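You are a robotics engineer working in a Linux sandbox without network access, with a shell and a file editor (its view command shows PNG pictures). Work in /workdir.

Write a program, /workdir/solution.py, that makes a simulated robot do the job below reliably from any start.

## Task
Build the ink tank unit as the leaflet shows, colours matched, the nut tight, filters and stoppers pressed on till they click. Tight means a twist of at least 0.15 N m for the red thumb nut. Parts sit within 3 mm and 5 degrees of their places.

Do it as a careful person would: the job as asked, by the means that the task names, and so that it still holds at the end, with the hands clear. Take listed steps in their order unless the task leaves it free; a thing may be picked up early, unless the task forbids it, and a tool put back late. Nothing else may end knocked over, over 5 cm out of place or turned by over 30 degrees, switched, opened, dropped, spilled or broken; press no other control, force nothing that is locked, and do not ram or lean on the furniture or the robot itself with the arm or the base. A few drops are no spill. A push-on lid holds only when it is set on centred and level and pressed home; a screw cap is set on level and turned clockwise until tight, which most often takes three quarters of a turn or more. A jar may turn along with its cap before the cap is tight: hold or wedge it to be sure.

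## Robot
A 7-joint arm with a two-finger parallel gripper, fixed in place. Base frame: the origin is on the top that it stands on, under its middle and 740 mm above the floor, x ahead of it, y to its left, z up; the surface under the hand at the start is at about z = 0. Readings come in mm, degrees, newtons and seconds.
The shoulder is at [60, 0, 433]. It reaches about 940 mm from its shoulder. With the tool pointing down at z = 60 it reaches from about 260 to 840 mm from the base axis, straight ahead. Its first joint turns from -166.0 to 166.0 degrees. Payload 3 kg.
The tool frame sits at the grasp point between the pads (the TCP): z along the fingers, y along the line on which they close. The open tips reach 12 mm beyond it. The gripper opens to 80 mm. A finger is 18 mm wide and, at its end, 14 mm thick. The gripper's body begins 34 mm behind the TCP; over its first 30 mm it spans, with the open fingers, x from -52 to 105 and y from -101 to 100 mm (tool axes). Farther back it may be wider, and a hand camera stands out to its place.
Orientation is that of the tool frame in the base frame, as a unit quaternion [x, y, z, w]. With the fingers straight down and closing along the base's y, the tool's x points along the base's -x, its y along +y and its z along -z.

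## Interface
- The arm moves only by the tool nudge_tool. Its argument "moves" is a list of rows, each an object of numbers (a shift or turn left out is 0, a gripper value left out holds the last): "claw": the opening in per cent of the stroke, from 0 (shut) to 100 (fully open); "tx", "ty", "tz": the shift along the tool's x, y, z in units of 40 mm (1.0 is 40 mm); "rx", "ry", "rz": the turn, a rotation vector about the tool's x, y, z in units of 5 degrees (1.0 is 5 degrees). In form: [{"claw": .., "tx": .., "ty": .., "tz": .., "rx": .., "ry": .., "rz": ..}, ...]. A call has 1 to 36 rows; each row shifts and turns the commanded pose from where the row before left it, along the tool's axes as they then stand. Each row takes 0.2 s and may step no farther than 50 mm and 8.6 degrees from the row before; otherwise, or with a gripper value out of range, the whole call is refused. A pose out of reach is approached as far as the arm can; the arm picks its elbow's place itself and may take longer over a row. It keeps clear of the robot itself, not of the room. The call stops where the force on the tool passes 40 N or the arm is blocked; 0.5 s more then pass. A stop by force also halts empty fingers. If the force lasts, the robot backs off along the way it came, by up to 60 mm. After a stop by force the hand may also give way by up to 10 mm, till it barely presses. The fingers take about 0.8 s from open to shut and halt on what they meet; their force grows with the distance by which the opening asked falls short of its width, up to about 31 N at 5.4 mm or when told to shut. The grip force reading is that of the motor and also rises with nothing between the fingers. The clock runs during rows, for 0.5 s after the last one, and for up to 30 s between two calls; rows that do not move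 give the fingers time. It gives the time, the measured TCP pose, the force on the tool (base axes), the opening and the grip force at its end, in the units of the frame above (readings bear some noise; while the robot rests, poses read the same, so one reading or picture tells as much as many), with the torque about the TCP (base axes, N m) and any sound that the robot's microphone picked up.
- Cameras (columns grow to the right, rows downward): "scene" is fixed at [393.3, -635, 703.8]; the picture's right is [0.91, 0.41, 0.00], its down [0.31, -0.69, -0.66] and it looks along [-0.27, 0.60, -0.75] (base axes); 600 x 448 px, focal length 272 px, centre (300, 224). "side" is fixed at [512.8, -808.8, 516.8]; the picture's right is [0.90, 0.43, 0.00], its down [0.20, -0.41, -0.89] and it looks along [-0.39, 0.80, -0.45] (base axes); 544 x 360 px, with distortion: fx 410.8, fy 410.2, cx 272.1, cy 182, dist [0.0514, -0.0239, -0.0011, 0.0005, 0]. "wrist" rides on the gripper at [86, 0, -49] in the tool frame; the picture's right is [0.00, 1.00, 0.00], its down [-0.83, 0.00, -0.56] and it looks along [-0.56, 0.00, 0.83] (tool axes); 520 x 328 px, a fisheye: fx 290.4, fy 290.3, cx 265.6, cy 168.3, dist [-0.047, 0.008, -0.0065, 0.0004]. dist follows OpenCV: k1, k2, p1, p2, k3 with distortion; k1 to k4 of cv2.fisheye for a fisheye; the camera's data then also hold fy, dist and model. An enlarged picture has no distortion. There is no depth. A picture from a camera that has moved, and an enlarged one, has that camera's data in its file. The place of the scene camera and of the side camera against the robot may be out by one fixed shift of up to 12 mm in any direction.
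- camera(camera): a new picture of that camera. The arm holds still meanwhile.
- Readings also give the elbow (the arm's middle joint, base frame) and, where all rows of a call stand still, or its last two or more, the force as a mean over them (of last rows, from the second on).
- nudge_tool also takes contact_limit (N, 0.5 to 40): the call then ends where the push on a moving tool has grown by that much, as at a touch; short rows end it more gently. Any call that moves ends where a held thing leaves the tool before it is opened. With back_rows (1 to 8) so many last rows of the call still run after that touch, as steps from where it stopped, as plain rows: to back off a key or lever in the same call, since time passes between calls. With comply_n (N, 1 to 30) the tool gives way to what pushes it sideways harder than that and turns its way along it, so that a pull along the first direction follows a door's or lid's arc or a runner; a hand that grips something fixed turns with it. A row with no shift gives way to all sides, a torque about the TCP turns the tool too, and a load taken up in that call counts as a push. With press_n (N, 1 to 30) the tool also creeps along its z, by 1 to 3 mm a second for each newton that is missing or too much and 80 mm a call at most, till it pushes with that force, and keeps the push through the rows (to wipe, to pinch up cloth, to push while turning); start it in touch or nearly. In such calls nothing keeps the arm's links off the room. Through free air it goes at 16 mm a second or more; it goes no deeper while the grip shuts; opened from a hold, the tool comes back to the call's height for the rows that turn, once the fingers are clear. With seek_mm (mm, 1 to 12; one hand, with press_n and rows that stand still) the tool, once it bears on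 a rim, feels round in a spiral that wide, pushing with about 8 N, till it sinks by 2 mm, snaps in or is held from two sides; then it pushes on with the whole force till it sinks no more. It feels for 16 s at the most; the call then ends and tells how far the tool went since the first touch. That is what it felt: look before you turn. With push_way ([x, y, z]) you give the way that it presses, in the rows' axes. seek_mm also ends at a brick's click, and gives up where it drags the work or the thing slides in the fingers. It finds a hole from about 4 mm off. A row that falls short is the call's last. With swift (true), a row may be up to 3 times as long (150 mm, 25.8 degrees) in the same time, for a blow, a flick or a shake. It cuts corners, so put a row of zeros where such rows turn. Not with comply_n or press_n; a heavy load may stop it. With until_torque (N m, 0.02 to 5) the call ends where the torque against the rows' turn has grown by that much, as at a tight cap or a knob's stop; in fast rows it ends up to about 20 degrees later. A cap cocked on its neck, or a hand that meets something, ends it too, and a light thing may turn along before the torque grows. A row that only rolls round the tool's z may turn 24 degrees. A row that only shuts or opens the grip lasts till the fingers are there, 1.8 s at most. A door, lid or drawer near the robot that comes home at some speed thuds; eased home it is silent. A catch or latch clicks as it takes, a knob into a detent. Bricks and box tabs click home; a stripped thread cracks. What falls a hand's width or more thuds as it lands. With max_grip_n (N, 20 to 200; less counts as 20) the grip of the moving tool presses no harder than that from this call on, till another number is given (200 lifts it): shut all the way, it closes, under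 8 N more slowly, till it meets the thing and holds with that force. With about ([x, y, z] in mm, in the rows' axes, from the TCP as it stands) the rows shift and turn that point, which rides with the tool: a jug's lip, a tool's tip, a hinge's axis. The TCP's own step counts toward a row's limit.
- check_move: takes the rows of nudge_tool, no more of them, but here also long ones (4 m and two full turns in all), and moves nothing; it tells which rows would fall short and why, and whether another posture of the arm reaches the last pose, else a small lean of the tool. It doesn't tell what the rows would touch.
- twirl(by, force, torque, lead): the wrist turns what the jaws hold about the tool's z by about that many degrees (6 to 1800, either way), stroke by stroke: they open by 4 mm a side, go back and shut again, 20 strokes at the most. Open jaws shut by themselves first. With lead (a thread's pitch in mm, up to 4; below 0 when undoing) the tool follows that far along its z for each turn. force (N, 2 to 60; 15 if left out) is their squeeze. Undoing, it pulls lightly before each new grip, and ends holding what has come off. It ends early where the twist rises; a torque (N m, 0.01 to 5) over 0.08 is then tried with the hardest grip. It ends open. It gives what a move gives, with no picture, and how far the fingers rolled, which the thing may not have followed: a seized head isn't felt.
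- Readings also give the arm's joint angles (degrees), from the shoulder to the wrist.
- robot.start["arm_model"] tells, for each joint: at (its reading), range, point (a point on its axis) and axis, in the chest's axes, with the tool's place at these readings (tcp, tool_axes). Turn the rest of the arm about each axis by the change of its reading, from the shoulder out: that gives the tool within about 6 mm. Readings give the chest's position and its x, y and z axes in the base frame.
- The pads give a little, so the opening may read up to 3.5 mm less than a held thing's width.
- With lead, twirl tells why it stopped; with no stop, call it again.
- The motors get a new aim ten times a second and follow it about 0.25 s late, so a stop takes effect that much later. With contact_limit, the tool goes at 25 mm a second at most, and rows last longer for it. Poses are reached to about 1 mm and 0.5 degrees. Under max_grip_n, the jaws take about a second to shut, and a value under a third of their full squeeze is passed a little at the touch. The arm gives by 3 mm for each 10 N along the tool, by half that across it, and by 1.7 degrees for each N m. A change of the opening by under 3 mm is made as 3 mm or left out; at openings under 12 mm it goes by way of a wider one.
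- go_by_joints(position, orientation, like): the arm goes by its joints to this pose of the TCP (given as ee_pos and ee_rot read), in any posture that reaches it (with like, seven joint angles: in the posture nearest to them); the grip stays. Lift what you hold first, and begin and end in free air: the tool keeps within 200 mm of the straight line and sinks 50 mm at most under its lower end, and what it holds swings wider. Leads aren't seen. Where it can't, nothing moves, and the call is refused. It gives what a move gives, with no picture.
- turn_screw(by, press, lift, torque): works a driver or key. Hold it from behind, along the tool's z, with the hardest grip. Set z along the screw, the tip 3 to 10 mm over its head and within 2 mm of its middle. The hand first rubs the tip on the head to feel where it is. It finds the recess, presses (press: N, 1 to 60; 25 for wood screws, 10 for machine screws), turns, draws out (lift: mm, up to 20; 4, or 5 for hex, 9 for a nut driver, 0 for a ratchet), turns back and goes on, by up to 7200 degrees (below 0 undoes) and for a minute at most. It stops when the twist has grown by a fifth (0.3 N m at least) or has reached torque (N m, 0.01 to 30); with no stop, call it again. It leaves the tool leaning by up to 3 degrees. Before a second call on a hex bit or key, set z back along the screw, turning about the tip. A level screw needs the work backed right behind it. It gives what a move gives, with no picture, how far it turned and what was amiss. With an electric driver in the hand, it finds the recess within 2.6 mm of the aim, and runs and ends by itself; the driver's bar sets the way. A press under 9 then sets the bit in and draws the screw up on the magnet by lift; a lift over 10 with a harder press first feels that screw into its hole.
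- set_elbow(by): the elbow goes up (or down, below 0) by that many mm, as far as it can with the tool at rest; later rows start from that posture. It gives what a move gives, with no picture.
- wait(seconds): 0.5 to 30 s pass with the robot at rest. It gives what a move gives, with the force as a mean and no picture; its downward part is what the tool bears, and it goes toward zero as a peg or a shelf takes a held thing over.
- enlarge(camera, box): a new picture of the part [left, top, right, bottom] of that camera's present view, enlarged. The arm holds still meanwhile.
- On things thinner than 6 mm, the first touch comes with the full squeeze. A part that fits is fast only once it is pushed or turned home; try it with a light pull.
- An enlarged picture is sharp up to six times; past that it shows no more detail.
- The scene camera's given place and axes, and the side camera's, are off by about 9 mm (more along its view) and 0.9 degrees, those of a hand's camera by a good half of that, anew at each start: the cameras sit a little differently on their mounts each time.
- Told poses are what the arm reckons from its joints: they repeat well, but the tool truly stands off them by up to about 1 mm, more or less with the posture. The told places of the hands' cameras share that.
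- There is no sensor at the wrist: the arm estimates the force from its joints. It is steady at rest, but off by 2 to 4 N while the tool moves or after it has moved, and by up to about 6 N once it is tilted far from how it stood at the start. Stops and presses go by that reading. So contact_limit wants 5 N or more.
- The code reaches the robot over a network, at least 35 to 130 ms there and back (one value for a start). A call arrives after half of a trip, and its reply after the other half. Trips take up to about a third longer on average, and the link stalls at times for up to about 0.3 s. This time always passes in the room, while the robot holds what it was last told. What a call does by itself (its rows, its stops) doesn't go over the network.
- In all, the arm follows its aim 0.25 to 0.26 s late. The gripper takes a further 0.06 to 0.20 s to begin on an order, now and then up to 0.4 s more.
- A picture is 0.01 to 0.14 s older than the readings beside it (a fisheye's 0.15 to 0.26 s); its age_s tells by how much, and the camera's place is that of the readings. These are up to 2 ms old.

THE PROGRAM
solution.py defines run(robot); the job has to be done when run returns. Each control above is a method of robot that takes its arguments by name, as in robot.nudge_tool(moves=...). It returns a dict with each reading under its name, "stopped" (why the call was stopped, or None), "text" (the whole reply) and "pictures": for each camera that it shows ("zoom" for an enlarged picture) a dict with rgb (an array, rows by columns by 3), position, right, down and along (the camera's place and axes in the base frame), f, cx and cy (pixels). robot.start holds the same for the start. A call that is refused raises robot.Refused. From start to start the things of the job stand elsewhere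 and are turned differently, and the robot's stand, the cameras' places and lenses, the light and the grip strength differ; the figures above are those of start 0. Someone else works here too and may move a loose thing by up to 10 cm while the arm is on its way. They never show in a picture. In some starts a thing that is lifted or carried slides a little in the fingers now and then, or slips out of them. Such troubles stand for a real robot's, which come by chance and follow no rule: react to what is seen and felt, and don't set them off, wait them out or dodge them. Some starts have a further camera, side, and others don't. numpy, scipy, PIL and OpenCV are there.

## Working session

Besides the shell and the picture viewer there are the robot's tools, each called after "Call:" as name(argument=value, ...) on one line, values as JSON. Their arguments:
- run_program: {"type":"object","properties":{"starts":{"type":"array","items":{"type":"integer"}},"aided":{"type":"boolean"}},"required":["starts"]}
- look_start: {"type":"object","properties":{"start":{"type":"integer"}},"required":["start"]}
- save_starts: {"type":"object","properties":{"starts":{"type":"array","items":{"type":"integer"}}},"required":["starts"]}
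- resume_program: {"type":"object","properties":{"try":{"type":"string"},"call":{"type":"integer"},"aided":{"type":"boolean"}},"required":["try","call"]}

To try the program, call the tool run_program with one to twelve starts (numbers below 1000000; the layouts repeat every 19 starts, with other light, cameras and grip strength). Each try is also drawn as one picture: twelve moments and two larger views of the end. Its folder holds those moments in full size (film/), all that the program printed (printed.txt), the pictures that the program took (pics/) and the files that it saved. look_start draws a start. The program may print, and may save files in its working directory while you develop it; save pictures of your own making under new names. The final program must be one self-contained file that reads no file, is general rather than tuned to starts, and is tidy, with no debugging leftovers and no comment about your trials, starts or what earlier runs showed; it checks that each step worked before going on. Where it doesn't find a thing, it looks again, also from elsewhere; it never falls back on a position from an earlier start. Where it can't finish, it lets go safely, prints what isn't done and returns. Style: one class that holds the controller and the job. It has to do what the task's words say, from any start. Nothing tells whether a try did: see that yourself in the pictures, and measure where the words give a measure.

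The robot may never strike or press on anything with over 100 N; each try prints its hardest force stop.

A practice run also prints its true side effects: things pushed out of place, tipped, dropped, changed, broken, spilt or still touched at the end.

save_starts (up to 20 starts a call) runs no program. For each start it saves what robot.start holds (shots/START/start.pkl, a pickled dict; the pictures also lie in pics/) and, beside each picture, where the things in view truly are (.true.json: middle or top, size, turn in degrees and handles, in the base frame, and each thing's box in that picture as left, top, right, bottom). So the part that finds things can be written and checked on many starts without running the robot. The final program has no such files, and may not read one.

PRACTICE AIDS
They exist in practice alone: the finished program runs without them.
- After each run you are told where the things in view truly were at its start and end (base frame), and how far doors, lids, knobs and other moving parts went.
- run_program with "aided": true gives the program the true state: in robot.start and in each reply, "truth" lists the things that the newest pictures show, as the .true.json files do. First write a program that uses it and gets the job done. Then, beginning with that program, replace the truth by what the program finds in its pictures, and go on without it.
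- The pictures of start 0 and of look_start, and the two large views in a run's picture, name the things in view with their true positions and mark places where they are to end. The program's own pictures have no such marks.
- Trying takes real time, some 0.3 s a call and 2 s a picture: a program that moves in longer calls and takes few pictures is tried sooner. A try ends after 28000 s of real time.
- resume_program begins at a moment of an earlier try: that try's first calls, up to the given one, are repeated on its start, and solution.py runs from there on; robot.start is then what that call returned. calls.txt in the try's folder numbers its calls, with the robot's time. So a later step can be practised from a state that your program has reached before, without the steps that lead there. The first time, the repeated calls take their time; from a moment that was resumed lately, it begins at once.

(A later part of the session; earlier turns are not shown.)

```bash
cd /workdir; cat src/h_job.py
```

```text
    # ------------------------------------------------------------------ handling

    def lower(self, goal, slow):
        """Goes down to the goal, the last `slow` mm gently. Gives the height that is left if a touch stops it."""
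        way = self.tool[:3, 3] - goal[:3, 3]
        above = pose(unit(way) * min(slow, np.linalg.norm(way))) @ goal
        reply = self.nudge(self.rows(above, 5.0) + self.rows(goal, 1.0, start=above), contact_limit=TOUCH)
        *aside, left = (self.tool - goal)[:3, 3]
        if max(np.linalg.norm(aside), abs(left) / 2) > 3 and not reply["stopped"]:
            raise RuntimeError("the arm doesn't reach down there")
        return left if reply["stopped"] or left > 2 else 0.0

    def press(self, force, rows=({},) * 10, **options):
        """Pushes straight down."""
        return self.nudge(list(rows), press_n=force, push_way=(-self.tool[2, :3]).tolist(), **options)

    def check_hold(self):
        if self.gap < self.held.width - 4:
            raise RuntimeError(f"the {self.held.name} slipped in the fingers")

    def let_go(self, slack, rise):
        """Opens the fingers a little, notes where the part stays and goes up."""
        thing, self.held = self.held, None
        self.place(thing, self.tool @ thing.grip, 2.0)
        self.set_opening(max(thing.width + slack, self.gap))
        self.line(raised(self.tool, rise), 10.0)

    def rise(self):
        for station in self.way_up():
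            self.line(station, 10.0)

    def close_on(self, thing, take):
        """Shuts the fingers on a thing, after a last look at it from just above."""
        thing.failed.append(take.tool)
        self.set_opening(take.opening)
        self.go(take.joints)
        before = thing.pose
        if thing.colour == "wood":
            self.watch_trays([self.look(take.tool[:3, 3], 250)])
        else:
            fit = self.settled(thing, before, [self.look(self.middle(thing), CLOSE_UP[thing.kind][1])])
            if fit.views and fit.share < SEEN - 0.1:
                raise RuntimeError(f"the {thing.name} is no longer where it was")
            self.place(thing, fit.pose)
        change = thing.pose @ np.linalg.inv(before)
        goal = change @ take.tool
        if np.linalg.norm(turn_of(change)) > 8 or np.linalg.norm((goal - take.tool)[:3, 3]) > 4:
            raise RuntimeError(f"the {thing.name} has shifted")
        self.line(change @ take.start)
        if self.lower(goal, 4.0) > 3.0:
            raise RuntimeError(f"something was in the way of the fingers at the {thing.name}")
        miss = np.linalg.inv(self.tool) @ goal
        self.held, thing.grip, thing.width = thing, pose((0, -miss[1, 3], 0)) @ miss @ take.grip, take.width
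        self.set_opening(0)
        self.rest()
        if not max(take.width - 4, 0.8) < self.gap < take.span + 1.5:
            self.let_go(SLACK, 0)
            raise RuntimeError(f"the fingers didn't get a good hold of the {thing.name}")
        thing.width = min(take.width, self.gap + 2.5)
        thing.failed.clear()

    def pick(self, thing, take):
        self.close_on(thing, take)
        self.rise()
        self.check_hold()

    def check_grip(self):
        """Sees how the part lies in the fingers."""
        thing = self.held
        self.check_hold()
        frame = self.tool @ thing.grip
        view = self.look(self.middle(thing, frame), {"tank": 130, "bar": 200}.get(thing.kind, 45))
        pads, fits, view.hand = self.tool @ pose((0, 0, PAD_Z)), [], view.hand[:6]
        slips = [(0, 0, 1), (0, 4, 1), (0, 0, 6)] + [(turn, 8, 6) for turn in (0, 10, -10, 22, -22, 40, -40)]
        cases = [((0, turn, 0), search, (1.2, 0.3, 1.2, 0.7, play, 0.7)) for turn, search, play in slips]
        cases += [((x, 0, z), 2, (1.2, 1.2, 1.2, 6, 6, 6))
                   for x, z in product((-9, 9), repeat=2) if thing.kind in TURNED]
        for turn, search, spread in cases:
            guess = pads @ pose(turn=turn) @ np.linalg.inv(pads) @ frame
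            fits.append(self.fit(thing, guess, [view], search, spread, pads, slop=0.1))
            fits[-1].evidence -= 0.1 * sum(spread)
            if fits[0].share > SEEN + 0.3:
                break
        best = best_of(fits)
        if best.share < SEEN - 0.1:
            raise RuntimeError(f"I can't make out how the {thing.name} lies in the fingers")
        thing.grip = np.linalg.inv(self.tool) @ best.pose

    def lay_down(self):
        """Lays the held part on a clear place, so that it is well to take again."""
        thing = self.held
        plans = (self.laying(thing, thing.grip, thing.width, *rests) for rests in self.resting_poses(thing))
        plan = next(filter(None, plans), None)
        if plan is None:
            raise RuntimeError(f"I find no place to lay the {thing.name} down")
        self.go(plan.joints)
        self.check_hold()
        self.lower(raised(plan.tool, -2.0), 12.0)
        self.let_go(SLACK, APPROACH)

    def cramped(self):
        """Whether the unit has been moved so near the robot's stand or the leaflet that the hand lacks room."""
        boxes = self.obstacles(*(thing for thing in self.things.values() if thing is not self.leaflet))
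        here, there = box_gaps(raised(np.array([[self.holder.pose], [self.holder.home]]), 195),
                               np.array([(125.0, 125.0, 135.0)]), boxes)
        return here < min(there - (25 if self.things["clamp bar"].seated else 4), 10)

    def slide(self, thing, way, turn=np.zeros(3)):
        """Slides the unit or a tray as far along a way as one grasp allows. Tells whether there was such a grasp."""
        start, cargo, grasps, plans = thing.pose, self.cargo(thing), self.grasps(thing.kind, thing.pose), []
        steps = np.array([pose(start[:3, 3] + share * way, share * turn) @ pose(-start[:3, 3])
                          for share in np.linspace(0, 1, 11)])
        boxes, free = self.obstacles(thing, *cargo), self.clear_steps(thing, steps)
        for grasp in grasps:
            grasp.cost += abs(np.cross((grasp.tool - start)[:3, 3], unit(way))[2]) / 20
        for take in self.takes(thing, grasps)[:40]:
            tools = steps @ take.tool
            last = last_of(free & (self.clearance(tools, boxes, take.opening) > 1) & self.follow(tools, take.joints)[1])
            if last / 10 * np.linalg.norm(way) > 12:
                plans.append((take.cost - last, take, steps[last]))
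        if plans:
            _, take, change = min(plans, key=lambda plan: plan[0])
            try:
                self.close_on(thing, take)
                self.nudge(self.rows(change @ self.tool, 4.0), contact_limit=SLIDE)
            finally:
                if self.held:
                    self.let_go(SLACK, APPROACH)
                for part in cargo * (thing is not self.holder):
                    part.pose = thing.pose @ np.linalg.inv(start) @ part.pose
        return bool(plans)

    def slide_back(self):
        """Slides the unit towards its place. Tells whether there was a way to.

        The hand goes a little farther, as the unit lags behind it. It doesn't turn the unit by the nut.
        """
        holder = self.holder
        way = (holder.home - holder.pose)[:3, 3] * (1, 1, 0)
        turn = turn_of(holder.home @ np.linalg.inv(holder.pose)) * (not self.things["thumb nut"].begun)
        holder.tries, holder.doubt = holder.tries + 1, 5.0
        slid = self.slide(holder, way + 15 * unit(way), turn)
        self.locate(holder)
        return slid

    def drag(self, bar):
        """Drags the bar a little way with a light press on its top. Tells whether there was a way to."""
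        plan = self.dragging(bar)
        if plan:
            self.set_opening(0)
            self.go(plan.joints)
            self.line(raised(plan.tool, APPROACH - 10))
            self.lower(raised(plan.tool, -4.0), 8.0)
            self.place(bar, plan.shift @ bar.pose, 5.0)
            self.press(DRAG, self.rows(plan.shift @ self.tool, 2.0))
            self.line(raised(self.tool, APPROACH), 10.0)
        return plan is not None

    def make_ready(self, thing):
        """Gets a part that can't go straight into the unit a step on: lays it anew, drags it, or slides a tray away."""
        take = next(filter(None, (self.roundabout_take(thing, awkward) for awkward in range(3))), None)
        if thing.kind == "bar" and (not take or toppled(thing, thing.pose)) and self.drag(thing):
            return
        if (not take or take.cost > 20) and any(self.slide(tray, way) for tray, way in self.tray_shifts(thing)):
            return
        if not take:
            raise RuntimeError(f"I find no way to take the {thing.name}")
        self.pick(thing, take)
        self.lay_down()

    # ------------------------------------------------------------------ assembling

    def sight_unit(self, thing):
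        """Renews from here where the unit stands, and the tank on which a part is to sit. Gives the picture."""
        view = self.look(self.seat(thing)[:3, 3], 160)
        level = raised(self.holder.pose, TABLE - self.holder.pose[2, 3])
        fit = best_of(self.fit(self.holder, level, [view], search, (3, 3, 0.4, 0.05, 0.05, 1), slop=0.05)
                      for search in (0, 6))
        if fit.share < SEEN - 0.15:
            self.holder.doubt = 5.0
            raise RuntimeError("the unit is no longer where it was")
        self.place(self.holder, fit.pose)
        if thing.kind in PORT_Y:
            tank = self.things[f"{thing.colour} tank"]
            fit = self.fit(tank, tank.pose, [view], 1, (0.5, 0.5, 0.2, 0.2, 0.2, 0.7), slop=0.05)
            if fit.share > SEEN:
                self.place(tank, fit.pose)
        return view

    def over_seat(self, thing, frame):
        """How high a part at this pose is above its seat, or None if it isn't in line with that."""
        offset = np.linalg.inv(self.seat(thing)) @ frame
        upright = (abs(offset[2, 2]) if thing.kind in ("nut", "bar") else offset[2, 2]) > 0.985
        x, y, z = self.middle(thing, offset)
        return z - MIDDLE[thing.kind] if upright and np.hypot(x, y) < 4 else None

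    def sight_in(self, thing):
        """Brings the held part over its seat by sight. Gives the tool's pose with the part home."""
        for _ in range(3):
            plan = self.setting(thing, thing.grip, thing.width, spare=-0.3)
            if plan.cost == np.inf or not self.fit_grip(thing.kind, thing.grip):
                raise RuntimeError(f"the {thing.name} can't be set in as it is held")
            self.go(plan.joints)
            planned = self.seat(thing) @ plan.spin @ np.linalg.inv(thing.grip)
            self.check_grip()
            self.sight_unit(thing)
            goal = self.seat(thing) @ plan.spin @ np.linalg.inv(thing.grip)
            change = np.linalg.inv(planned) @ goal
            if np.linalg.norm(change[:3, 3]) < 4 and np.linalg.norm(turn_of(change)) < 3:
                self.line(raised(goal, self.tool[2, 3] - goal[2, 3]))
                return goal
        raise RuntimeError(f"the {thing.name} doesn't stay put in the fingers")

    def set_on(self, thing):
        """Feels the held part onto its seat, and presses it on if it is one that clicks."""
        entry, clicks = ENTRY[thing.kind], thing.kind in PORT_Y
        for _ in range(3):
            goal = self.sight_in(thing)
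            self.clicked = False
            if self.lower(raised(goal, entry - 2), 6.0) < 0.5:
                self.lower(raised(goal, -1.0), 6.0)
            self.check_hold()
            if self.tool[2, 3] - goal[2, 3] > (8.0 if thing.kind == "nut" else 2.0) or clicks and not self.clicked:
                self.press(PRESS[thing.kind], seek_mm=3 if thing.kind in TURNED else 4)
                self.check_hold()
            left = self.tool[2, 3] - goal[2, 3]
            if self.clicked or left < (entry - 1.5 if thing.kind in TURNED else 3.0):
                thing.begun = True
                return
            self.line(raised(self.tool, HOVER[thing.kind] - left), 10.0)
        raise RuntimeError(f"the {thing.name} doesn't go in")

    def height_on_seat(self, thing):
        """How far above its seat a part stands, as seen from here."""
        view, seat = self.sight_unit(thing), self.seat(thing)
        if thing.kind in TURNED:
            view = self.look(self.middle(thing, seat), 70)
        tilt = 3 if thing.kind in TURNED else 1
        fit = best_of(self.fit(thing, raised(seat, height), [view], search, (0.5, 0.5, 3, tilt, tilt, 1), slop=0.2)
                      for height in (0, 3, 6, 9) for search in (0, 2))
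        height = self.over_seat(thing, fit.pose)
        if fit.share < SEEN + (0.08 if thing.kind == "stopper" else -0.05) or height is None:
            thing.begun = False
            raise RuntimeError(f"I don't see the {thing.name} on its seat")
        self.place(thing, raised(seat, height), 0.3)
        return height

    def come_over(self, thing, tools, opening):
        """Takes the empty hand above the best of some poses at a part on its seat. Gives that pose, set by sight."""
        joints, costs = self.ways_down(tools, self.obstacles(thing), opening, HOVER[thing.kind])
        if thing.kind == "nut":
            costs += self.twirl_costs(joints)
        if costs.min() == np.inf:
            raise RuntimeError(f"I find no way to the {thing.name}")
        self.set_opening(opening)
        self.go(joints[costs.argmin()])
        before = thing.pose[:3, 3]
        self.height_on_seat(thing)
        goal = pose(thing.pose[:3, 3] - before) @ tools[costs.argmin()]
        self.line(raised(goal, self.tool[2, 3] - goal[2, 3]))
        return goal

    def tighten(self, nut):
        """Runs the nut down the stud till the twist is reached. Tells whether it was."""
        if self.held is None:
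            grips = spun(hand_pose(carry(nut.pose, (0, 0, GRIP_AT["nut"][0] + PAD_Z)), 0), 20)
            if self.lower(self.come_over(nut, grips, nut.width + 12), 4.0) > 2:
                raise RuntimeError("something was in the way of the fingers at the nut")
            self.held, nut.grip = nut, np.linalg.inv(self.tool) @ nut.pose
        start, tight = self.tool[:2, 3], False
        for _ in range(14):
            tight = "rose to the torque" in self.note(self.robot.twirl(by=300, torque=TIGHT, lead=THREAD_PITCH))["text"]
            if tight or self.room(self.joints)[:6].min() < 3 or np.linalg.norm(self.tool[:2, 3] - start) > 4:
                break
        self.let_go(SLACK, HOVER["nut"])
        return tight

    def press_home(self, thing):
        """Presses on a part's top with the shut fingers. Tells whether it clicked."""
        top = carry(thing.pose, (0, 0, TURNED[thing.kind][-1][2]))
        self.clicked = False
        self.lower(raised(self.come_over(thing, spun(hand_pose(top + (0, 0, FINGER_TIP), 0), 15), 0.0), -5.0), 9.0)
        self.press(PRESS[thing.kind] + 2)
        self.line(raised(self.tool, HOVER[thing.kind]), 10.0)
        return self.clicked

    def make_fast(self, thing):
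        """Lets go of a part on its seat, tightens it or presses it home, and checks that it sits."""
        if thing.kind == "nut":
            sits = self.tighten(thing) and self.height_on_seat(thing) < 1.8
        elif thing.kind in PORT_Y:
            self.clicked &= self.held is thing
            if self.held:
                self.let_go(RELEASE, HOVER[thing.kind])
                self.place(thing, raised(self.seat(thing), 2.0), 0.3)
            sits = self.clicked or self.press_home(thing) or self.press_home(thing) or self.height_on_seat(thing) < 0.7
        else:
            if self.held:
                self.let_go(SLACK, 45.0)
            sits = thing.begun = self.height_on_seat(thing) < (4.0 if thing.kind == "bar" else 2.0)
        if not sits:
            raise RuntimeError(f"the {thing.name} doesn't sit fast yet")
        self.place(thing, self.seat(thing), 0.3)
        thing.seated = True

    # ------------------------------------------------------------------ the job

    def work_on(self, thing):
        """One go at a part: finds it, takes it, and builds it in or lays it down better."""
        if self.holder.doubt > 1:
            self.locate(self.holder)
        while self.cramped() and self.holder.tries < MOST_TRIES:
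            if self.held:
                self.lay_down()
            if not self.slide_back():
                break
        if not (self.held or thing.begun):
            self.locate(thing)
            height = self.over_seat(thing, thing.pose)
            thing.begun = height is not None and height < (ENTRY[thing.kind] if thing.kind in TURNED else 2.0) and (
                thing.kind != "tank" or thing.pose[:3, 1] @ self.holder.pose[:3, 1] > 0)
        if not (self.held or thing.begun):
            self.watch_tanks(self.middle(thing))
            take = self.direct_take(thing)
            if not take:
                return self.make_ready(thing)
            self.pick(thing, take)
        if not thing.begun:
            self.set_on(thing)
        self.make_fast(thing)

    def recover(self):
        """Gets the hand up after something went wrong, and empty unless it is the unit that has moved."""
        thing = self.held
        if thing:
            height = self.over_seat(thing, self.tool @ thing.grip)
            if thing.begun or height is not None and height < ENTRY[thing.kind] - 1.5:
                self.let_go(RELEASE if thing.kind in PORT_Y else SLACK, 0.0)
        self.rest()
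        if self.held and self.gap < 2.5:
            self.held, fallen = None, self.tool @ thing.grip
            self.place(thing, raised(fallen, TABLE - corners(self.solids(thing.kind, fallen))[:, 2].min()), 5.0)
            thing.tries -= 0.8
        elif self.held:
            thing.width = min(thing.width, self.gap + 2.5)
        if self.tool[2, 3] < 160:
            self.rise()
        if self.held and self.holder.doubt <= 1:
            self.lay_down()

    def next_part(self):
        """The part to work on: of the first kind that isn't built in, one just lost, else the least troublesome."""
        for kind in ("tank", "bar", "nut", "filter", "stopper"):
            waiting = [thing for thing in self.things.values() if thing.kind == kind and not thing.seated]
            waiting.sort(key=lambda thing: (thing.doubt < 5 or thing.tries > 4, thing.tries // 2))
            if waiting:
                return self.held or waiting[0]
        return None

    def stand_clear(self):
        """Lets go of anything held where it can do no harm, and takes the hand away."""
        def set_down():
            if self.held:
                self.lower(raised(self.tool, -self.tool[2, 3]), 30.0)
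                self.let_go(SLACK, APPROACH)

        for step in (self.recover, lambda: self.held and self.lay_down(), set_down,
                     lambda: self.go_high(heading(self.tool[:3, 3]))):
            with suppress(*self.mishaps):
                step()

    def build(self):
        """The whole job, part by part in the leaflet's order."""
        troubles = 0
        while (thing := self.next_part()) and thing.tries < MOST_TRIES and troubles < MOST_TROUBLES:
            try:
                if troubles:
                    self.recover()
                thing = self.next_part()
                thing.tries += 1
                if self.known_ground is None:
                    self.get_bearings()
                    self.survey()
                self.work_on(thing)
                troubles = 0
            except self.mishaps as trouble:
                print(f"Trouble with the {thing.name}: {trouble}.")
                troubles += 1
        self.stand_clear()
        missing = [thing.name for thing in self.things.values() if thing.kind in ENTRY and not thing.seated]
        print(f"Not done: {', '.join(missing)}." if missing else "The ink tank unit is built.")


def run(robot):
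    InkUnitBuilder(robot).build()
```

```bash
cd /workdir; cat dev/rp.py; cat dev/log.py; cat dev/g.sh; cat dev/sub.py; cat dev/mkx.py; ls runs | tail -30; ls /tmp/*.py
```

```text
"""replay helper: load fits.pkl of a run"""
import sys,pickle,copy,numpy as np,cv2,glob,os
from types import SimpleNamespace
np.set_printoptions(precision=1,suppress=True,linewidth=200)
src=''.join(open(f).read() for f in sorted(glob.glob('/workdir/src/[a-y]_*.py')))
exec(compile(src,'sol','exec'),globals())
class Rb:
    class Refused(Exception): pass
def load(run):
    run=run if os.path.isdir(run) else glob.glob('/workdir/runs/'+run)[0]
    V,F,start=pickle.load(open(run+'/fits.pkl','rb'))
    for f in F: f.setdefault('tag',None)
    return SimpleNamespace(V=V,F=F,start=start,dir=run)
def builder(R,i):
    r=Rb(); r.start=R.start; b=InkUnitBuilder(r); s=copy.deepcopy(R.F[i]['state'])
    for n,t in s['things'].items(): vars(b.things[n]).update(vars(t))
    b.held=s['held'] and b.things[s['held']]
    for k in('mount','tool','joints','gap','known_ground'): setattr(b,k,s[k])
    for t in [b.holder]+b.trays:
        if t.home is None: t.home=s['home'] if t is b.holder and s.get('home') is not None else t.pose

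    return b
def view(R,b,k):
    d=R.V[k]; rgb=cv2.imdecode(d['png'],1)
    v=SimpleNamespace(logs=np.log(cv2.GaussianBlur(rgb.astype(np.float32),(0,0),0.8)+12),blurred={},rgb=rgb,id=k,**{q:d[q] for q in('told','tool','hand','f','centre')})
    return b.settle_eye(v)
def overlay(b,v,items,h=420):
    im=np.ascontiguousarray(v.rgb[...,::-1]).copy()
    for (t,P),c in zip(items,[(0,255,0),(255,0,255),(0,255,255),(255,255,0)]*9):
        o=outline(v,t,P,0.8*GRAIN[t.kind]/2)
        for p in o.pixels: cv2.circle(im,(int(round(p[0])),int(round(p[1]))),1,c,-1)
    return cv2.resize(im,(int(im.shape[1]*h/im.shape[0]),h),interpolation=cv2.INTER_AREA)
def sheet(ims,cols=3,path='/tmp/a.png'):
    w=max(i.shape[1] for i in ims); h=max(i.shape[0] for i in ims); rows=-(-len(ims)//cols)
    S=np.zeros((rows*h,cols*w,3),np.uint8)
    for k,i in enumerate(ims): S[k//cols*h:k//cols*h+i.shape[0],k%cols*w:k%cols*w+i.shape[1]]=i
    cv2.imwrite(path,S)
def show(R,ids,cols=3,h=380):
    ims=[]
    for i in ids:
        f=R.F[i]; b=builder(R,i); t=b.things[f['name']]
        for k in f['views'][:3]:
            im=overlay(b,view(R,b,k),[(t,f['pose'])] if f['pose'] is not None else [],h); cv2.putText(im,'%d %s'%(i,f['name']),(5,18),0,0.6,(255,255,255),2); ims.append(im)
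    sheet(ims,cols)
if __name__=='__main__':
    show(load(sys.argv[1]),[int(a) for a in sys.argv[2:]])


# ---- practice harness
import time,pickle,copy,sys,traceback
np.set_printoptions(precision=1,suppress=True,linewidth=200)
LOG=open('log.txt','w'); FITS=[]; VIEWS=[]; CUR={}
def log(*a): print(*a,file=LOG,flush=True)
class Spy:
    def __init__(s,r): s.r=r; s.n=0; s.truth={}; s.t=0
    def __getattr__(s,k):
        a=getattr(s.r,k)
        if k in('start','Refused'): return a
        def call(**kw):
            s.n+=1
            try: r=a(**kw)
            except s.r.Refused as e: log('   #%d'%s.n,k,'REFUSED',e); s.n-=1; raise
            if k=='check_move':
                if 'short' in r['text']: log('   #%d'%s.n,k,r['text'][:150])
                return r
            s.t=r.get('time',s.t)
            for t in r.get('truth',[]) or []: s.truth[t['name']]=t
            if k=='enlarge': s.rgb=r['pictures']['zoom']['rgb']; return r
            extra=[l for l in r['text'].split('\n') if l.strip() and not l.startswith(('time','ee_','force:','ft_','finger','gripper_','joint a','joints allow','mean force','elbow','chest','truth'))]
            opts={q:v for q,v in kw.items() if q in('contact_limit','press_n','seek_mm','by')}
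            if opts or r['stopped'] or 'sound' in r['text'] or 'heard' in r['text'] or 'out of reach' in r['text'] or (k=='nudge_tool' and kw['moves'][0].get('claw')==0) or 0:
                log('   #%d'%s.n,k,opts,np.array(r['ee_pos']),'F',np.array(r['force']),'gap',r['finger_gap'],np.array(r['joint angles']).round() if k=='twirl' or r['stopped'] and 'limit' in r['stopped'] else '',' | '.join(extra).split('; the commanded')[0][:260],repr(r['heard']) if 'heard' in r else '')
            return r
        return call
def wrap(name,after=None,before=None):
    f=getattr(InkUnitBuilder,name)
    def g(self,*a,**k):
        if before: before(self,*a,**k)
        t0=time.process_time(); old=CUR.get('in'); CUR['in']=name if name not in('fit','sightings','settled','look') else old
        try: r=f(self,*a,**k)
        finally: CUR['in']=old
        CUR['dt']=time.process_time()-t0
        if after: after(self,r,*a,**k)
        return r
    setattr(InkUnitBuilder,name,g)
def state(b): return copy.deepcopy(dict(things=b.things,held=b.held and b.held.name,mount=b.mount,tool=b.tool,joints=b.joints,gap=b.gap,known_ground=b.known_ground))
def terr(b,t,P):
    n={'holder':'ink tank holder','thumb nut':'red thumb nut'}.get(t.name,t.name.replace(' tank',' ink tank').replace(' filter',' air filter'))
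    u=b.robot.truth.get(n)
    if not u or t.kind=='leaflet': return ''
    c=carry(P,(0,0,{'tank':41.5,'bar':0,'holder':52.5}.get(t.kind) if t.kind not in TURNED else TURNED[t.kind][-1][2]/2))
    return 'err %s'%(c-u['centre'])
def after_look(b,v,*a):
    v.id=len(VIEWS); VIEWS.append(dict(png=cv2.imencode('.jpg',b.robot.rgb,[1,98,cv2.IMWRITE_JPEG_SAMPLING_FACTOR,cv2.IMWRITE_JPEG_SAMPLING_FACTOR_444])[1],told=v.told,tool=v.tool,hand=v.hand,f=v.f,centre=v.centre,tag=CUR.get('in')))
wrap('look',after_look)
def after_fit(b,r,t,guess,views,*a,**k):
    if CUR.get('s') or t.kind=='fingers': return
    FITS.append(dict(name=t.name,views=[v.id for v in views],guess=guess,pose=r.pose,args=a,kw=k,state=state(b),tag=CUR.get('in'),fn='fit'))
    d=r.pose@np.linalg.inv(guess)
    log('  fit%d'%(len(FITS)-1),CUR.get('in'),t.name,'share %.2f ev %.1f'%(r.share,r.evidence),'moved',b.middle(t,r.pose)-b.middle(t,guess),turn_of(d),terr(b,t,r.pose))
wrap('fit',after_fit)
def after_s(b,F,t,views,*a,**k):
    CUR['s']=0; FITS.append(dict(name=t.name,views=[v.id for v in views],pose=F[0].pose if F else None,args=a,kw=k,state=state(b),tag=CUR.get('in'),fn='sightings'))
    log('  sight%d'%(len(FITS)-1),CUR.get('in'),t.name,['%.2f/%.1f'%(f.share,f.evidence) for f in F[:3]],*([b.middle(t,F[0].pose),'axis',F[0].pose[:3,2],terr(b,t,F[0].pose)] if F else []),'%.1fs'%CUR['dt'])
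wrap('sightings',after_s,lambda *a,**k:CUR.update(s=1))
for n in('get_bearings','survey','examine','locate','check_grip','sight_unit','watch_tanks','search','come_over'): wrap(n)
wrap('mount_by_fingers',lambda b,r:log('fingers',r[0]))
wrap('work_on',None,lambda b,t:log('== %s call %d t %.0f cpu %.0f'%(t.name,b.robot.n,b.robot.t,time.process_time())))
def after_take(b,r,t,*a):
    FITS.append(dict(name=t.name,state=state(b),fn='take'))
    log('  take%d'%(len(FITS)-1),None if r is None else 'cost %.1f w %.0f tool z %s at %s part in hand %s'%(r.cost,r.width,r.tool[:3,2].round(2).tolist(),r.tool[:3,3],r.grip[:3,3]),'%.1fs'%CUR['dt'])
wrap('direct_take',after_take); wrap('roundabout_take',after_take); wrap('close_on'); wrap('tray_shifts',lambda b,r,t:log('  shifts',[x[1] for x in r],'%.1fs'%CUR['dt'])); wrap('slide',None,lambda b,t,w,*a:log('  SLIDE',t.name,w))
wrap('set_on',lambda b,r,t:log('  set_on done')); wrap('lower',lambda b,r,*a:log('  lower left %.1f'%r))
wrap('height_on_seat',lambda b,r,t:log('  height',r))
wrap('lay_down',lambda b,r:log('  laid'))
wrap('route',lambda b,r,j:r is None and log('  NO ROUTE',b.joints,j))
wrap('recover',None,lambda b:log('  RECOVER'))
wrap('face',lambda b,r,*a,**k:r or log('  NO FACE',a[:2]))
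_print=print
def print(*a,**k):
    _print(*a,**k)
    if not k: log('!!',*a)
def run(robot):
    b=InkUnitBuilder(Spy(robot))
    try: b.build()
    finally:
        log('end t %.0f cpu %.0f calls %d'%(b.robot.t,time.process_time(),b.robot.n))
        pickle.dump((VIEWS,FITS,robot.start),open('fits.pkl','wb'))
wrap('dragging',lambda b,r,t:log('!! DRAG',r and (r.cost,r.shift[:3,3],r.tool[:3,2].round(2).tolist())))
#!/bin/bash
# short digest of run logs
for d in /workdir/runs/$1*; do echo "#### $(basename $d)"; grep -E "!!|NO ROUTE|NO FACE|REFUSED|laid|^end|search|passed its|blocked|thud" $d/log.txt | grep -v "sight.* search" | cut -c1-${2:-170}; done
def sub(f,a,b,n=1):
    f='/workdir/src/'+{'A':'a_head','B':'b_shapes','C':'c_motion','D':'d_look','E':'e_sight','F':'f_find','G':'g_plan','H':'h_job'}[f]+'.py'
    s=open(f).read(); assert s.count(a)>=1,(f,a); assert n==0 or s.count(a)==1,('many',f,a); open(f,'w').write(s.replace(a,b))
"""mkx.py run fit_index script -> builds solution.py that resumes with that state"""
import sys,base64,zlib,subprocess; sys.path.insert(0,'/workdir/dev')
exec(open('/workdir/dev/s10.py').read().split('def plan')[0])
R=load(sys.argv[1]); i=int(sys.argv[2]); b=withtrays(R,i)
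st={k:v for k,v in R.start.items() if k in('arm_model','chest position','ee_pos','ee_rot','finger_gap','joint angles')}
st['pictures']={'wrist':{k:v for k,v in R.start['pictures']['wrist'].items() if k!='rgb'}}
blob=base64.b85encode(zlib.compress(pickle.dumps((st,b.things,b.mount,b.known_ground,b.held and b.held.name,None)))).decode()
open('/tmp/x_state.py','w').write('''
def resumed(robot):
    import base64,zlib
    st,things,mount,ground,held,home=pickle.loads(zlib.decompress(base64.b85decode(%r)))
    st['pictures']['wrist']['rgb']=np.zeros((328,520,3))
    class W:
        start=st
        def __getattr__(s,k): return getattr(robot,k)
    b=InkUnitBuilder(Spy(W()))
    for n,t in things.items(): vars(b.things[n]).update(vars(t))
    b.mount,b.known_ground,b.held=mount,ground,held and b.things[held]; b.rest(); return b
def run(robot):
    b=resumed(robot)
    try: experiment(b)
    finally: pickle.dump((VIEWS,FITS,b.robot.start),open('fits.pkl','wb'))
def experiment(b): b.build()
'''%blob)
subprocess.run(['./mk.sh','dev/log.py','/tmp/x_state.py']+sys.argv[3:],cwd='/workdir')
050_start126
050_start127
050_start128
050_start129
050_start130
050_start131
051_start106
052_start106
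053_start118
054_start109
055_start106
056_start105
057_start113
058_start132
058_start133
058_start134
058_start135
058_start136
058_start137
058_start138
058_start139
058_start140
058_start141
058_start142
058_start143
059_start134
060_start134
061_start134
062_start134
063_start134
/tmp/d1.py
/tmp/d10.py
/tmp/d11.py
/tmp/d12.py
/tmp/d2.py
/tmp/d3.py
/tmp/d4.py
/tmp/d5.py
/tmp/d6.py
/tmp/d7.py
/tmp/d8.py
/tmp/d9.py
/tmp/e.py
/tmp/e1.py
/tmp/e2.py
/tmp/e3.py
/tmp/e4.py
/tmp/e5.py
/tmp/e6.py
/tmp/ed.py
/tmp/eq.py
/tmp/m.py
/tmp/p.py
/tmp/r1.py
/tmp/r2.py
/tmp/r3.py
/tmp/s1.py
/tmp/s10.py
/tmp/s2.py
/tmp/s3.py
/tmp/s4.py
/tmp/s5.py
/tmp/s6.py
/tmp/s7.py
/tmp/s8.py
/tmp/s9.py
/tmp/st.py
/tmp/t.py
/tmp/t1.py
/tmp/t2.py
/tmp/t3.py
/tmp/t4.py
/tmp/t5.py
/tmp/t6.py
/tmp/t7.py
/tmp/v1.py
/tmp/v2.py
/tmp/v3.py
/tmp/v4.py
/tmp/v5.py
/tmp/v6.py
/tmp/v7.py
/tmp/x.py
/tmp/x1.py
/tmp/x2.py
/tmp/x3.py
/tmp/x_state.py
```

```bash
cd /workdir; for s in 132 134 137 140; do echo "## $s"; sed -n '/== thumb nut/,/== .* filter/p' runs/058_start$s/log.txt | cut -c1-330; done
```

```text
## 132
== thumb nut call 277 t 468 cpu 155
  sight167 examine thumb nut ['0.85/6.3', '0.50/1.4', '0.50/1.4'] [648.1 310.6  14.1] axis [-0. -0.  1.]  0.5s
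  fit168 examine thumb nut share 0.83 ev 6.0 moved [0. 0. 0.] [ 0. -0.  0.] 
  fit169 examine fittings tray share 0.00 ev -0.0 moved [0. 0. 0.] [ 0. -0. -0.] 
  fit170 examine tank tray share 0.00 ev -0.0 moved [0. 0. 0.] [-0.  0.  0.] 
  take171 cost 2.4 w 25 tool z [0.0, 0.0, -1.0] at [648.1 310.6  20.9] part in hand [-0.  -0.  14.6] 0.1s
  fit172 close_on thumb nut share 0.83 ev 4.0 moved [ 0.2 -0.5  0. ] [ 0. -0. -0.] 
   #290 nudge_tool {'contact_limit': 7.0} [648.7 310.1  20.2] F [-0.3 -1.6  0. ] gap 32.8   
  lower left 0.0
   #291 nudge_tool {} [648.9 310.4  21.7] F [ 0.7 -1.4  1.5] gap 23.2   
  fit173 check_grip thumb nut share 0.84 ev 4.5 moved [-0.2  0.3 -2.3] [0.6 1.2 0. ] 
  fit174 sight_unit holder share 0.64 ev 6.0 moved [0.4 0.1 0. ] [-0.  0.  0.] 
  fit175 sight_unit holder share 0.64 ev 6.0 moved [0.4 0.1 0. ] [-0.  0.  0.] 
   #302 nudge_tool {'contact_limit': 7.0} [400.8 265.8 119.1] F [ 0.8 -0.4  0. ] gap 23.2   
  lower left 0.0
   #303 nudge_tool {'contact_limit': 7.0} [400.5 265.6 116.2] F [ 0.2 -1.   0.5] gap 23.2  stopped in row 3: the force on the tool changed by as much as was asked 
  lower left 5.9
  set_on done
   #304 twirl {'by': 300} [399.7 265.6 115.4] F [-0.3 -0.3 -0.8] gap 37.6 [ 54.  24. -11. 147.  20.   9. -11.] strokes: 3 
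   #305 twirl {'by': 300} [400.  265.8 114.8] F [-0.8 -0.9  0.3] gap 37.6 [ 71.  28. -24. 144.  44.  14.  92.] strokes: 3 
   #306 twirl {'by': 300} [400.  265.9 114. ] F [-0.6 -0.2 -0.6] gap 37.6 [ 55.  25. -12. 146.  20.  10.  50.] strokes: 3 
   #307 twirl {'by': 300} [400.8 265.8 112.9] F [-0.6 -0.1 -0.4] gap 36.6 [ 43.  24.  -5. 147.  -6.   8.  10.] strokes: 3 
   #308 twirl {'by': 300} [399.9 266.5 112.4] F [-0.9 -0.4 -0.4] gap 37.6 [ 66.  27. -20. 145.  36.  11.  99.] strokes: 3 
   #309 twirl {'by': 300} [399.7 266.2 111.8] F [ 0.3 -0.4  0.7] gap 37.6 [ 53.  25. -11. 147.  14.   9.  56.] strokes: 3 
   #310 twirl {'by': 300} [400.  266.9 110.8] F [-0.3 -0.6 -1.2] gap 36.6 [ 42.  25.  -4. 147. -10.   9.  15.] strokes: 3 
   #311 twirl {'by': 300} [399.5 266.2 110. ] F [-0.3 -1.   0. ] gap 37.4 [ 33.  25.   2. 146. -23.  10. -12.] strokes: 5 | stopped: the twist at the wrist rose to the torque asked for 
  fit176 sight_unit holder share 0.70 ev 9.1 moved [-0.8 -0.1 -0.8] [ 0.1 -0.  -0.2] 
  fit177 sight_unit holder share 0.70 ev 9.1 moved [-0.8 -0.1 -0.8] [ 0.1 -0.  -0.2] 
  fit178 height_on_seat thumb nut share 0.82 ev 4.4 moved [ 0.3 -0.1 -0.1] [ 3.1 -1.5 -0. ] 
  fit179 height_on_seat thumb nut share 0.82 ev 4.4 moved [ 0.3 -0.1 -0.1] [ 3.1 -1.5 -0. ] 
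  fit180 height_on_seat thumb nut share 0.82 ev 4.4 moved [ 0.3 -0.1 -3. ] [ 3.  -1.7 -0. ] 
  fit181 height_on_seat thumb nut share 0.82 ev 4.4 moved [ 0.3 -0.1 -3. ] [ 3.  -1.7 -0. ] 
  fit182 height_on_seat thumb nut share 0.40 ev -0.0 moved [ 0.7  0.5 -5. ] [-12.5   3.3   0. ] 
  fit183 height_on_seat thumb nut share 0.24 ev -1.8 moved [ 0.3 -0.2  0.5] [-1.4 -1.3 -0. ] 
  fit184 height_on_seat thumb nut share 0.21 ev -2.1 moved [ 0.1 -0.3 -0.8] [-1.5 -1.5 -0. ] 
  fit185 height_on_seat thumb nut share 0.21 ev -2.1 moved [ 0.1 -0.3 -0.8] [-1.5 -1.5 -0. ] 
  height -0.0604966852294293
== cyan filter call 317 t 707 cpu 158
## 134
== thumb nut call 235 t 395 cpu 133
  sight151 examine thumb nut ['0.82/5.6', '0.79/5.3', '0.78/5.1'] [791.2 224.1  13.5] axis [-0. -0.  1.]  0.6s
  fit152 examine thumb nut share 0.81 ev 5.5 moved [ 0.  -0.1 -0. ] [ 0. -0.  0.] 
  fit153 examine fittings tray share 0.67 ev 1.8 moved [ 0.3 -0.6 -0. ] [ 0.   0.  -0.1] 
  fit154 examine tank tray share 0.00 ev -0.0 moved [0. 0. 0.] [-0. -0. -0.] 
  take155 cost 2.9 w 25 tool z [0.0, 0.0, -1.0] at [791.2 224.   20.9] part in hand [-0.   0.  14.6] 0.1s
  fit156 close_on thumb nut share 0.80 ev 3.7 moved [-0.2 -1.   0. ] [ 0. -0. -0.] 
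   #247 nudge_tool {'contact_limit': 7.0} [791.3 222.9  20.8] F [0.4 0.6 3. ] gap 32.8   
  lower left 0.0
   #248 nudge_tool {} [791.3 222.9  20.8] F [0.4 0.5 3.3] gap 24.1   
  fit157 check_grip thumb nut share 0.83 ev 4.4 moved [-0.2  0.6 -0.8] [0.9 0.8 0. ] 
  fit158 sight_unit holder share 0.57 ev 4.7 moved [-0.   0.9 -0.9] [ 0.   0.  -0.2] 
  fit159 sight_unit holder share 0.57 ev 4.7 moved [-0.   0.9 -0.9] [ 0.   0.  -0.2] 
   #260 nudge_tool {'contact_limit': 7.0} [500.1 218.  118.9] F [ 0.2 -1.   2.7] gap 24.1   
  lower left 0.0
   #261 nudge_tool {'contact_limit': 7.0} [499.8 217.9 118.5] F [ 0.7 -0.3  1.1] gap 24.1  stopped in row 2: the force on the tool changed by as much as was asked 
  lower left 9.9
   #262 nudge_tool {'press_n': 6.0, 'seek_mm': 3} [498.3 217.  115.4] F [4.3 0.1 4. ] gap 24.1  the tool went since the first touch: [-1.3, -0.5, -0.1] 
  set_on done
   #263 twirl {'by': 300} [497.8 217.  113. ] F [-0.3  0.5  0. ] gap 38.6 [ 40.  29. -11. 136.  17.  15.  -5.] strokes: 3 
   #264 twirl {'by': 300} [497.9 217.2 112.4] F [-1.   0.2 -0.3] gap 38.4 [ 58.  33. -26. 134.  40.  20.  99.] strokes: 3 
   #265 twirl {'by': 300} [497.2 217.4 110.7] F [-1.4  0.  -0.4] gap 38.4 [ 43.  30. -13. 136.  20.  16.  53.] strokes: 3 
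   #266 twirl {'by': 300} [498.1 217.  109.3] F [ 0.4 -0.5  0.6] gap 38.4 [ 28.  29.  -2. 137.  -2.  14.  10.] strokes: 3 
   #267 twirl {'by': 300} [497.9 217.4 107.9] F [-1.1 -0.8  0.2] gap 38.4 [ 54.  33. -22. 135.  35.  17. 104.] strokes: 3 
   #268 twirl {'by': 300} [497.8 217.2 107.6] F [-0.4 -0.4 -0.7] gap 38.2 [ 41.  30. -11. 136.  16.  14.  58.] strokes: 3 
   #269 twirl {'by': 300} [498.1 217.2 108.2] F [-0.2  0.4  0. ] gap 58.8 [ 28.  30.  -2. 137.  -5.  14.  15.] strokes: 3 
   #270 twirl {'by': 300} [497.2 218.1 107.2] F [-0.1 -1.  -0.5] gap 37.6 [ 46.  31. -15. 136.  21.  16.  76.] strokes: 3 | stopped: the twist at the wrist rose to the torque asked for 
  fit160 sight_unit holder share 0.45 ev 1.2 moved [-0.9 -1.4 -1.4] [-0.   0.1  0.5] 
  fit161 sight_unit holder share 0.39 ev -0.3 moved [-0.9 -1.1 -1.4] [-0.   0.   0.5] 
  fit162 height_on_seat thumb nut share 0.87 ev 5.0 moved [-0.3  0.2  0.1] [-3.  -1.1  0. ] 
  fit163 height_on_seat thumb nut share 0.87 ev 5.0 moved [-0.3  0.2  0.1] [-3.  -1.1  0. ] 
  fit164 height_on_seat thumb nut share 0.86 ev 5.0 moved [-0.3  0.2 -2.9] [-3.  -1.1  0. ] 
  fit165 height_on_seat thumb nut share 0.86 ev 5.0 moved [-0.3  0.2 -2.9] [-3.  -1.1  0. ] 
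  fit166 height_on_seat thumb nut share 0.27 ev -1.4 moved [-0.3  0.2 -1.6] [ 1.4  0.9 -0. ] 
  fit167 height_on_seat thumb nut share 0.21 ev -2.1 moved [-0.2  0.1  0.5] [ 1.   0.7 -0. ] 
  fit168 height_on_seat thumb nut share 0.23 ev -1.9 moved [-0.2  0.1 -1.8] [ 1.   0.8 -0. ] 
  fit169 height_on_seat thumb nut share 0.24 ev -1.7 moved [-0.3  0.1 -3.1] [0.3 0.4 0. ] 
  height 0.12049080513707455
== cyan filter call 276 t 647 cpu 137
## 137
== thumb nut call 256 t 442 cpu 129
  sight163 examine thumb nut ['0.86/6.4', '0.86/6.3', '0.77/5.2'] [638.4 298.9  15. ] axis [-0. -0.  1.]  0.6s
  fit164 examine thumb nut share 0.82 ev 5.9 moved [0.2 0.2 0. ] [ 0. -0.  0.] 
  fit165 examine fittings tray share 0.66 ev 1.8 moved [ 0.1 -0.3 -0. ] [ 0.  -0.   0.1] 
  fit166 examine tank tray share 0.00 ev -0.0 moved [0. 0. 0.] [-0. -0. -0.] 
  take167 cost 2.4 w 25 tool z [-0.0, 0.0, -1.0] at [638.5 299.1  20.9] part in hand [-0.  -0.  14.6] 0.1s
  fit168 close_on thumb nut share 0.79 ev 3.6 moved [ 0.1 -0.6  0. ] [ 0. -0.  0.] 
   #269 nudge_tool {'contact_limit': 7.0} [639.  298.1  20.9] F [ 0.6 -1.  -0.2] gap 32.7   
  lower left 0.0
   #270 nudge_tool {} [639.1 298.1  20.9] F [ 0.6 -1.  -0.1] gap 24.2   
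  fit169 check_grip thumb nut share 0.83 ev 4.4 moved [-0.1  0.3 -0.6] [ 0.9  1.3 -0. ] 
  fit170 sight_unit holder share 0.57 ev 4.5 moved [ 0.3 -0.3 -0.4] [ 0.   0.  -0.1] 
  fit171 sight_unit holder share 0.57 ev 4.5 moved [ 0.3 -0.3 -0.3] [ 0.1  0.  -0.1] 
   #281 nudge_tool {'contact_limit': 7.0} [401.2 265.9 117.6] F [ 0.3 -1.1  0. ] gap 24.2   
  lower left 0.0
   #282 nudge_tool {'contact_limit': 7.0} [401.1 265.7 115.5] F [-0.1 -1.7  0.7] gap 24.2  stopped in row 3: the force on the tool changed by as much as was asked 
  lower left 6.5
  set_on done
   #283 twirl {'by': 300} [400.1 265.8 114.1] F [-0.9 -0.3  0. ] gap 38.4 [ 56.  25. -13. 147.  21.   9.  -6.] strokes: 3 
   #284 twirl {'by': 300} [400.2 265.9 113.5] F [ 0.7 -0.9 -0.1] gap 38.0 [ 74.  29. -26. 144.  45.  14.  97.] strokes: 3 
   #285 twirl {'by': 300} [400.1 266.4 112.2] F [ 1.4 -1.5 -0.6] gap 37.5 [ 58.  26. -14. 146.  22.  10.  54.] strokes: 3 
   #286 twirl {'by': 300} [401.  265.2 110.8] F [-0.3 -1.   0.7] gap 36.8 [ 44.  25.  -6. 147.  -4.   9.  14.] strokes: 3 
   #287 twirl {'by': 300} [400.5 266.1 110.5] F [ 0.3 -1.1  2.2] gap 37.5 [ 70.  28. -23. 145.  37.  12. 104.] strokes: 3 
   #288 twirl {'by': 300} [400.1 266.1 109.4] F [-1.2 -1.9  0. ] gap 37.7 [ 55.  26. -12. 146.  15.   9.  60.] strokes: 3 
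   #289 twirl {'by': 300} [399.8 265.6 109.3] F [ 0.   0.5 -0.3] gap 36.8 [ 45.  25.  -6. 146.  -6.  10.  16.] strokes: 3 
   #290 twirl {'by': 300} [399.8 266.5 108.5] F [-1.5 -0.8  1.1] gap 37.5 [ 64.  27. -18. 145.  27.  11.  82.] strokes: 3 | stopped: the twist at the wrist rose to the torque asked for 
  fit172 sight_unit holder share 0.47 ev 1.6 moved [-0.4 -0.1 -0.7] [ 0.  -0.   0.6] 
  fit173 sight_unit holder share 0.45 ev 1.3 moved [-0.6  0.6 -0.4] [0.  0.  0.2] 
  fit174 height_on_seat thumb nut share 0.84 ev 4.5 moved [-0.4 -0.1 -0.2] [-2.8 -1.1 -0. ] 
  fit175 height_on_seat thumb nut share 0.84 ev 4.5 moved [-0.4 -0.1 -0.2] [-2.8 -1.1 -0. ] 
  fit176 height_on_seat thumb nut share 0.84 ev 4.6 moved [-0.4 -0.1 -3.1] [-2.8 -1.  -0. ] 
  fit177 height_on_seat thumb nut share 0.84 ev 4.6 moved [-0.4 -0.1 -3.1] [-2.8 -1.  -0. ] 
  fit178 height_on_seat thumb nut share 0.23 ev -1.9 moved [-0.4  0.1 -1.3] [-0.8  0.9  0. ] 
  fit179 height_on_seat thumb nut share 0.23 ev -1.9 moved [-0.4  0.1 -1.3] [-0.8  0.9  0. ] 
  fit180 height_on_seat thumb nut share 0.23 ev -1.9 moved [-0.5  0.1 -2. ] [1.3 0.6 0. ] 
  fit181 height_on_seat thumb nut share 0.24 ev -1.8 moved [-0.5  0.2 -2.1] [1.5 0.5 0. ] 
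  height -0.10236209341551206
== cyan filter call 296 t 665 cpu 132
## 140
== thumb nut call 327 t 557 cpu 152
  sight180 examine thumb nut ['0.80/5.6', '0.80/5.6', '0.59/2.6'] [ 305.5 -401.7    6.8] axis [-0.  0.  1.]  0.8s
  fit181 examine thumb nut share 0.78 ev 5.3 moved [-0.2 -0.1 -0. ] [-0. -0.  0.] 
  fit182 examine fittings tray share 0.86 ev 4.6 moved [ 0.  -0.5 -0. ] [0. 0. 0.] 
  fit183 examine tank tray share 0.00 ev -0.0 moved [0. 0. 0.] [ 0.  0. -0.] 
  take184 cost 2.7 w 25 tool z [0.0, -0.0, -1.0] at [ 305.4 -401.8   14.9] part in hand [-0.   0.  14.6] 0.1s
  fit185 close_on thumb nut share 0.71 ev 2.6 moved [ 0.2  1.2 -0. ] [-0. -0. -0.] 
   #341 nudge_tool {'contact_limit': 7.0} [ 305.9 -400.6   14.7] F [ 0.3 -0.6  1.7] gap 32.7   
  lower left 0.0
   #342 nudge_tool {} [ 306.  -400.6   14.8] F [ 0.2 -0.5  2. ] gap 23.6   
  fit186 check_grip thumb nut share 0.85 ev 4.7 moved [-0.9  0.1 -1.4] [-0.   1.6 -0. ] 
  fit187 sight_unit holder share 0.54 ev 3.6 moved [ 0.2 -0.1 -1.1] [0.1 0.  0. ] 
  fit188 sight_unit holder share 0.48 ev 2.1 moved [ 1.  -0.1 -0.6] [ 0.  -0.   0.3] 
   #356 nudge_tool {'contact_limit': 7.0} [265.2  49.2 118.5] F [ 0.3 -1.   2.6] gap 23.6   
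  lower left 0.0
   #357 nudge_tool {'contact_limit': 7.0} [265.8  49.2 116. ] F [ 2.6 -1.5  3.6] gap 23.6  stopped in row 2: the force on the tool changed by as much as was asked 
  lower left 6.9
  set_on done
   #358 twirl {'by': 300} [264.2  50.  116.4] F [ 0.2 -0.3  0.6] gap 37.6 [ -45.   20.   33.  167. -120.   12.   46.] strokes: 3 
   #359 twirl {'by': 300} [265.6  49.5 116.5] F [-0.4 -0.3  0.6] gap 37.6 [ -33.   18.   23.  166. -124.    8.   -8.] strokes: 3 
   #360 twirl {'by': 300} [263.8  49.9 117.6] F [-1.  -0.4 -0.4] gap 37.6 [ -16.   18.   10.  164. -132.    4.  -55.] strokes: 3 
   #361 twirl {'by': 300} [264.2  49.8 118. ] F [ 0.3 -0.9  1.1] gap 37.6 [ -49.   20.   36.  168. -118.   12.   44.] strokes: 3 
   #362 twirl {'by': 300} [264.5  50.  118. ] F [-0.2  0.1  0.3] gap 37.6 [ -34.   18.   23.  166. -121.    8.   -9.] strokes: 3 
   #363 twirl {'by': 300} [264.5  50.9 117.7] F [ 0.3 -1.1  1. ] gap 36.1 [ -18.   18.   12.  164. -131.    4.  -55.] strokes: 3 
   #364 twirl {'by': 300} [264.5  49.5 117.7] F [-0.6 -0.3  1.3] gap 36.1 [ -49.   20.   35.  168. -118.   12.   45.] strokes: 3 
   #365 twirl {'by': 300} [264.2  49.9 117. ] F [ 0.2 -0.5  1.5] gap 36.1 [ -20.   18.   13.  164. -128.    5.  -48.] strokes: 3 | stopped: the twist at the wrist rose to the torque asked for 
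  fit189 sight_unit holder share 0.56 ev 4.0 moved [-0.1  0.8 -1. ] [ 0.   0.  -0.2] 
  fit190 sight_unit holder share 0.52 ev 3.1 moved [ 0.3  0.7 -0.8] [-0.   0.   0.1] 
  fit191 height_on_seat thumb nut share 0.79 ev 4.3 moved [0.6 0.2 0.6] [ 0.2  0.  -0. ] 
  fit192 height_on_seat thumb nut share 0.79 ev 4.3 moved [0.6 0.2 0.6] [ 0.2  0.  -0. ] 
  fit193 height_on_seat thumb nut share 0.78 ev 4.2 moved [ 0.6  0.2 -2.3] [ 0.  -0.7 -0. ] 
  fit194 height_on_seat thumb nut share 0.77 ev 4.1 moved [ 0.6  0.2 -2.4] [-0.  -0.8 -0. ] 
  fit195 height_on_seat thumb nut share 0.43 ev 0.3 moved [-0.8  0.7 -5.4] [ -0.7 -15.5  -0. ] 
  fit196 height_on_seat thumb nut share 0.78 ev 4.3 moved [ 0.7  0.2 -5.3] [-0.2 -1.  -0. ] 
  fit197 height_on_seat thumb nut share 0.23 ev -1.9 moved [ 0.   0.4 -1.6] [ 1.  -0.8 -0. ] 
  fit198 height_on_seat thumb nut share 0.29 ev -1.3 moved [ 0.1  0.4 -3.4] [ 0.6 -2.3 -0. ] 
  height 0.6028286805796235
== cyan filter call 371 t 804 cpu 156
```

```bash
cd /workdir; cat /tmp/t7.py; for d in runs/058_* runs/050_*; do if [ -f $d/log.txt ]; then echo -n "$(basename $d): "; grep twirl $d/log.txt | sed -E 's/.*twirl \{[^}]*\} \[ *([-0-9.]+) +([-0-9.]+) +([-0-9.]+) *\].*gap ([0-9.]+).*/\3(\4)/' | tr '\n' ' '; echo; fi; done
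```

```text
import sys; sys.path.insert(0,'/workdir/dev')
from rp import *
ims=[]
for run in sorted(glob.glob('/workdir/runs/'+sys.argv[1]+'_start*')):
    R=load(run); out=[]; seen=set()
    for i,f in enumerate(R.F):
        if f['tag']=='sight_unit' and f['name']=='holder' and f['views'][0] not in seen and f['state']['things']['clamp bar'].begun:
            seen.add(f['views'][0]); b=builder(R,i); b.place(b.holder,f['pose']); bar=b.things['clamp bar']
            v=view(R,b,f['views'][0]); seat=b.seat(bar)
            fit=b.fit(bar,seat,[v],2,(0.3,0.7,0.3,0.1,0.1,3),slop=0.05)
            o=np.linalg.inv(seat)@fit.pose
            st=''.join(str(sum(t.seated for t in b.things.values() if t.kind==k)) for k in('bar','nut','filter','stopper'))
            if fit.share>0.7 and -v.eye[2,2]>0.6: out.append('%s:%.1f/%.1f'%(st,heading(o[:3,0]),o[1,3]))
    print(run[-3:],' '.join(out))
058_start132: 115.4(37.6) 114.8(37.6) 114.(37.6) 112.9(36.6) 112.4(37.6) 111.8(37.6) 110.8(36.6) 110.(37.4) 
058_start133: 117.4(36.3) 117.4(37.4) 116.4(37.4) 118.1(37.4) 118.3(37.4) 117.7(36.3) 118.8(36.3) 119.5(36.7) 
058_start134: 113.(38.6) 112.4(38.4) 110.7(38.4) 109.3(38.4) 107.9(38.4) 107.6(38.2) 108.2(58.8) 107.2(37.6) 
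058_start135: 116.7(38.2) 117.2(38.0) 116.1(37.5) 116.5(37.5) 116.9(37.5) 117.6(37.5) 118.(36.2) 118.5(36.2) 
058_start136: 115.4(38.2) 114.9(38.1) 114.6(37.7) 114.9(37.5) 114.7(37.4) 115.(37.4) 115.7(36.4) 116.8(36.3) 116.8(37.2) 
058_start137: 114.1(38.4) 113.5(38.0) 112.2(37.5) 110.8(36.8) 110.5(37.5) 109.4(37.7) 109.3(36.8) 108.5(37.5) 
058_start138: 114.5(38.4) 113.2(38.1) 112.9(37.6) 111.7(36.7) 110.8(37.6) 111.(37.4) 110.4(37.4) 110.1(36.9) 
058_start139: 114.9(37.6) 115.4(37.4) 114.6(37.4) 115.1(37.4) 115.6(37.4) 114.9(37.4) 115.7(37.4) 116.6(37.1) 
058_start140: 116.4(37.6) 116.5(37.6) 117.6(37.6) 118.(37.6) 118.(37.6) 117.7(36.1) 117.7(36.1) 117.(36.1) 
058_start141: 116.2(37.5) 115.8(37.5) 114.4(37.5) 114.8(37.5) 114.9(37.5) 115.3(37.5) 115.7(36.5) 115.4(37.2) 
058_start142: 114.2(38.8) 113.3(37.6) 112.4(37.6) 111.5(36.7) 111.4(37.6) 111.4(37.6) 111.6(36.7) 112.(37.6) 
058_start143: 114.8(37.4) 114.1(37.4) 112.7(37.6) 111.2(37.4) 110.4(37.4) 109.7(36.5) 108.6(37.6) 108.3(36.7) 
```

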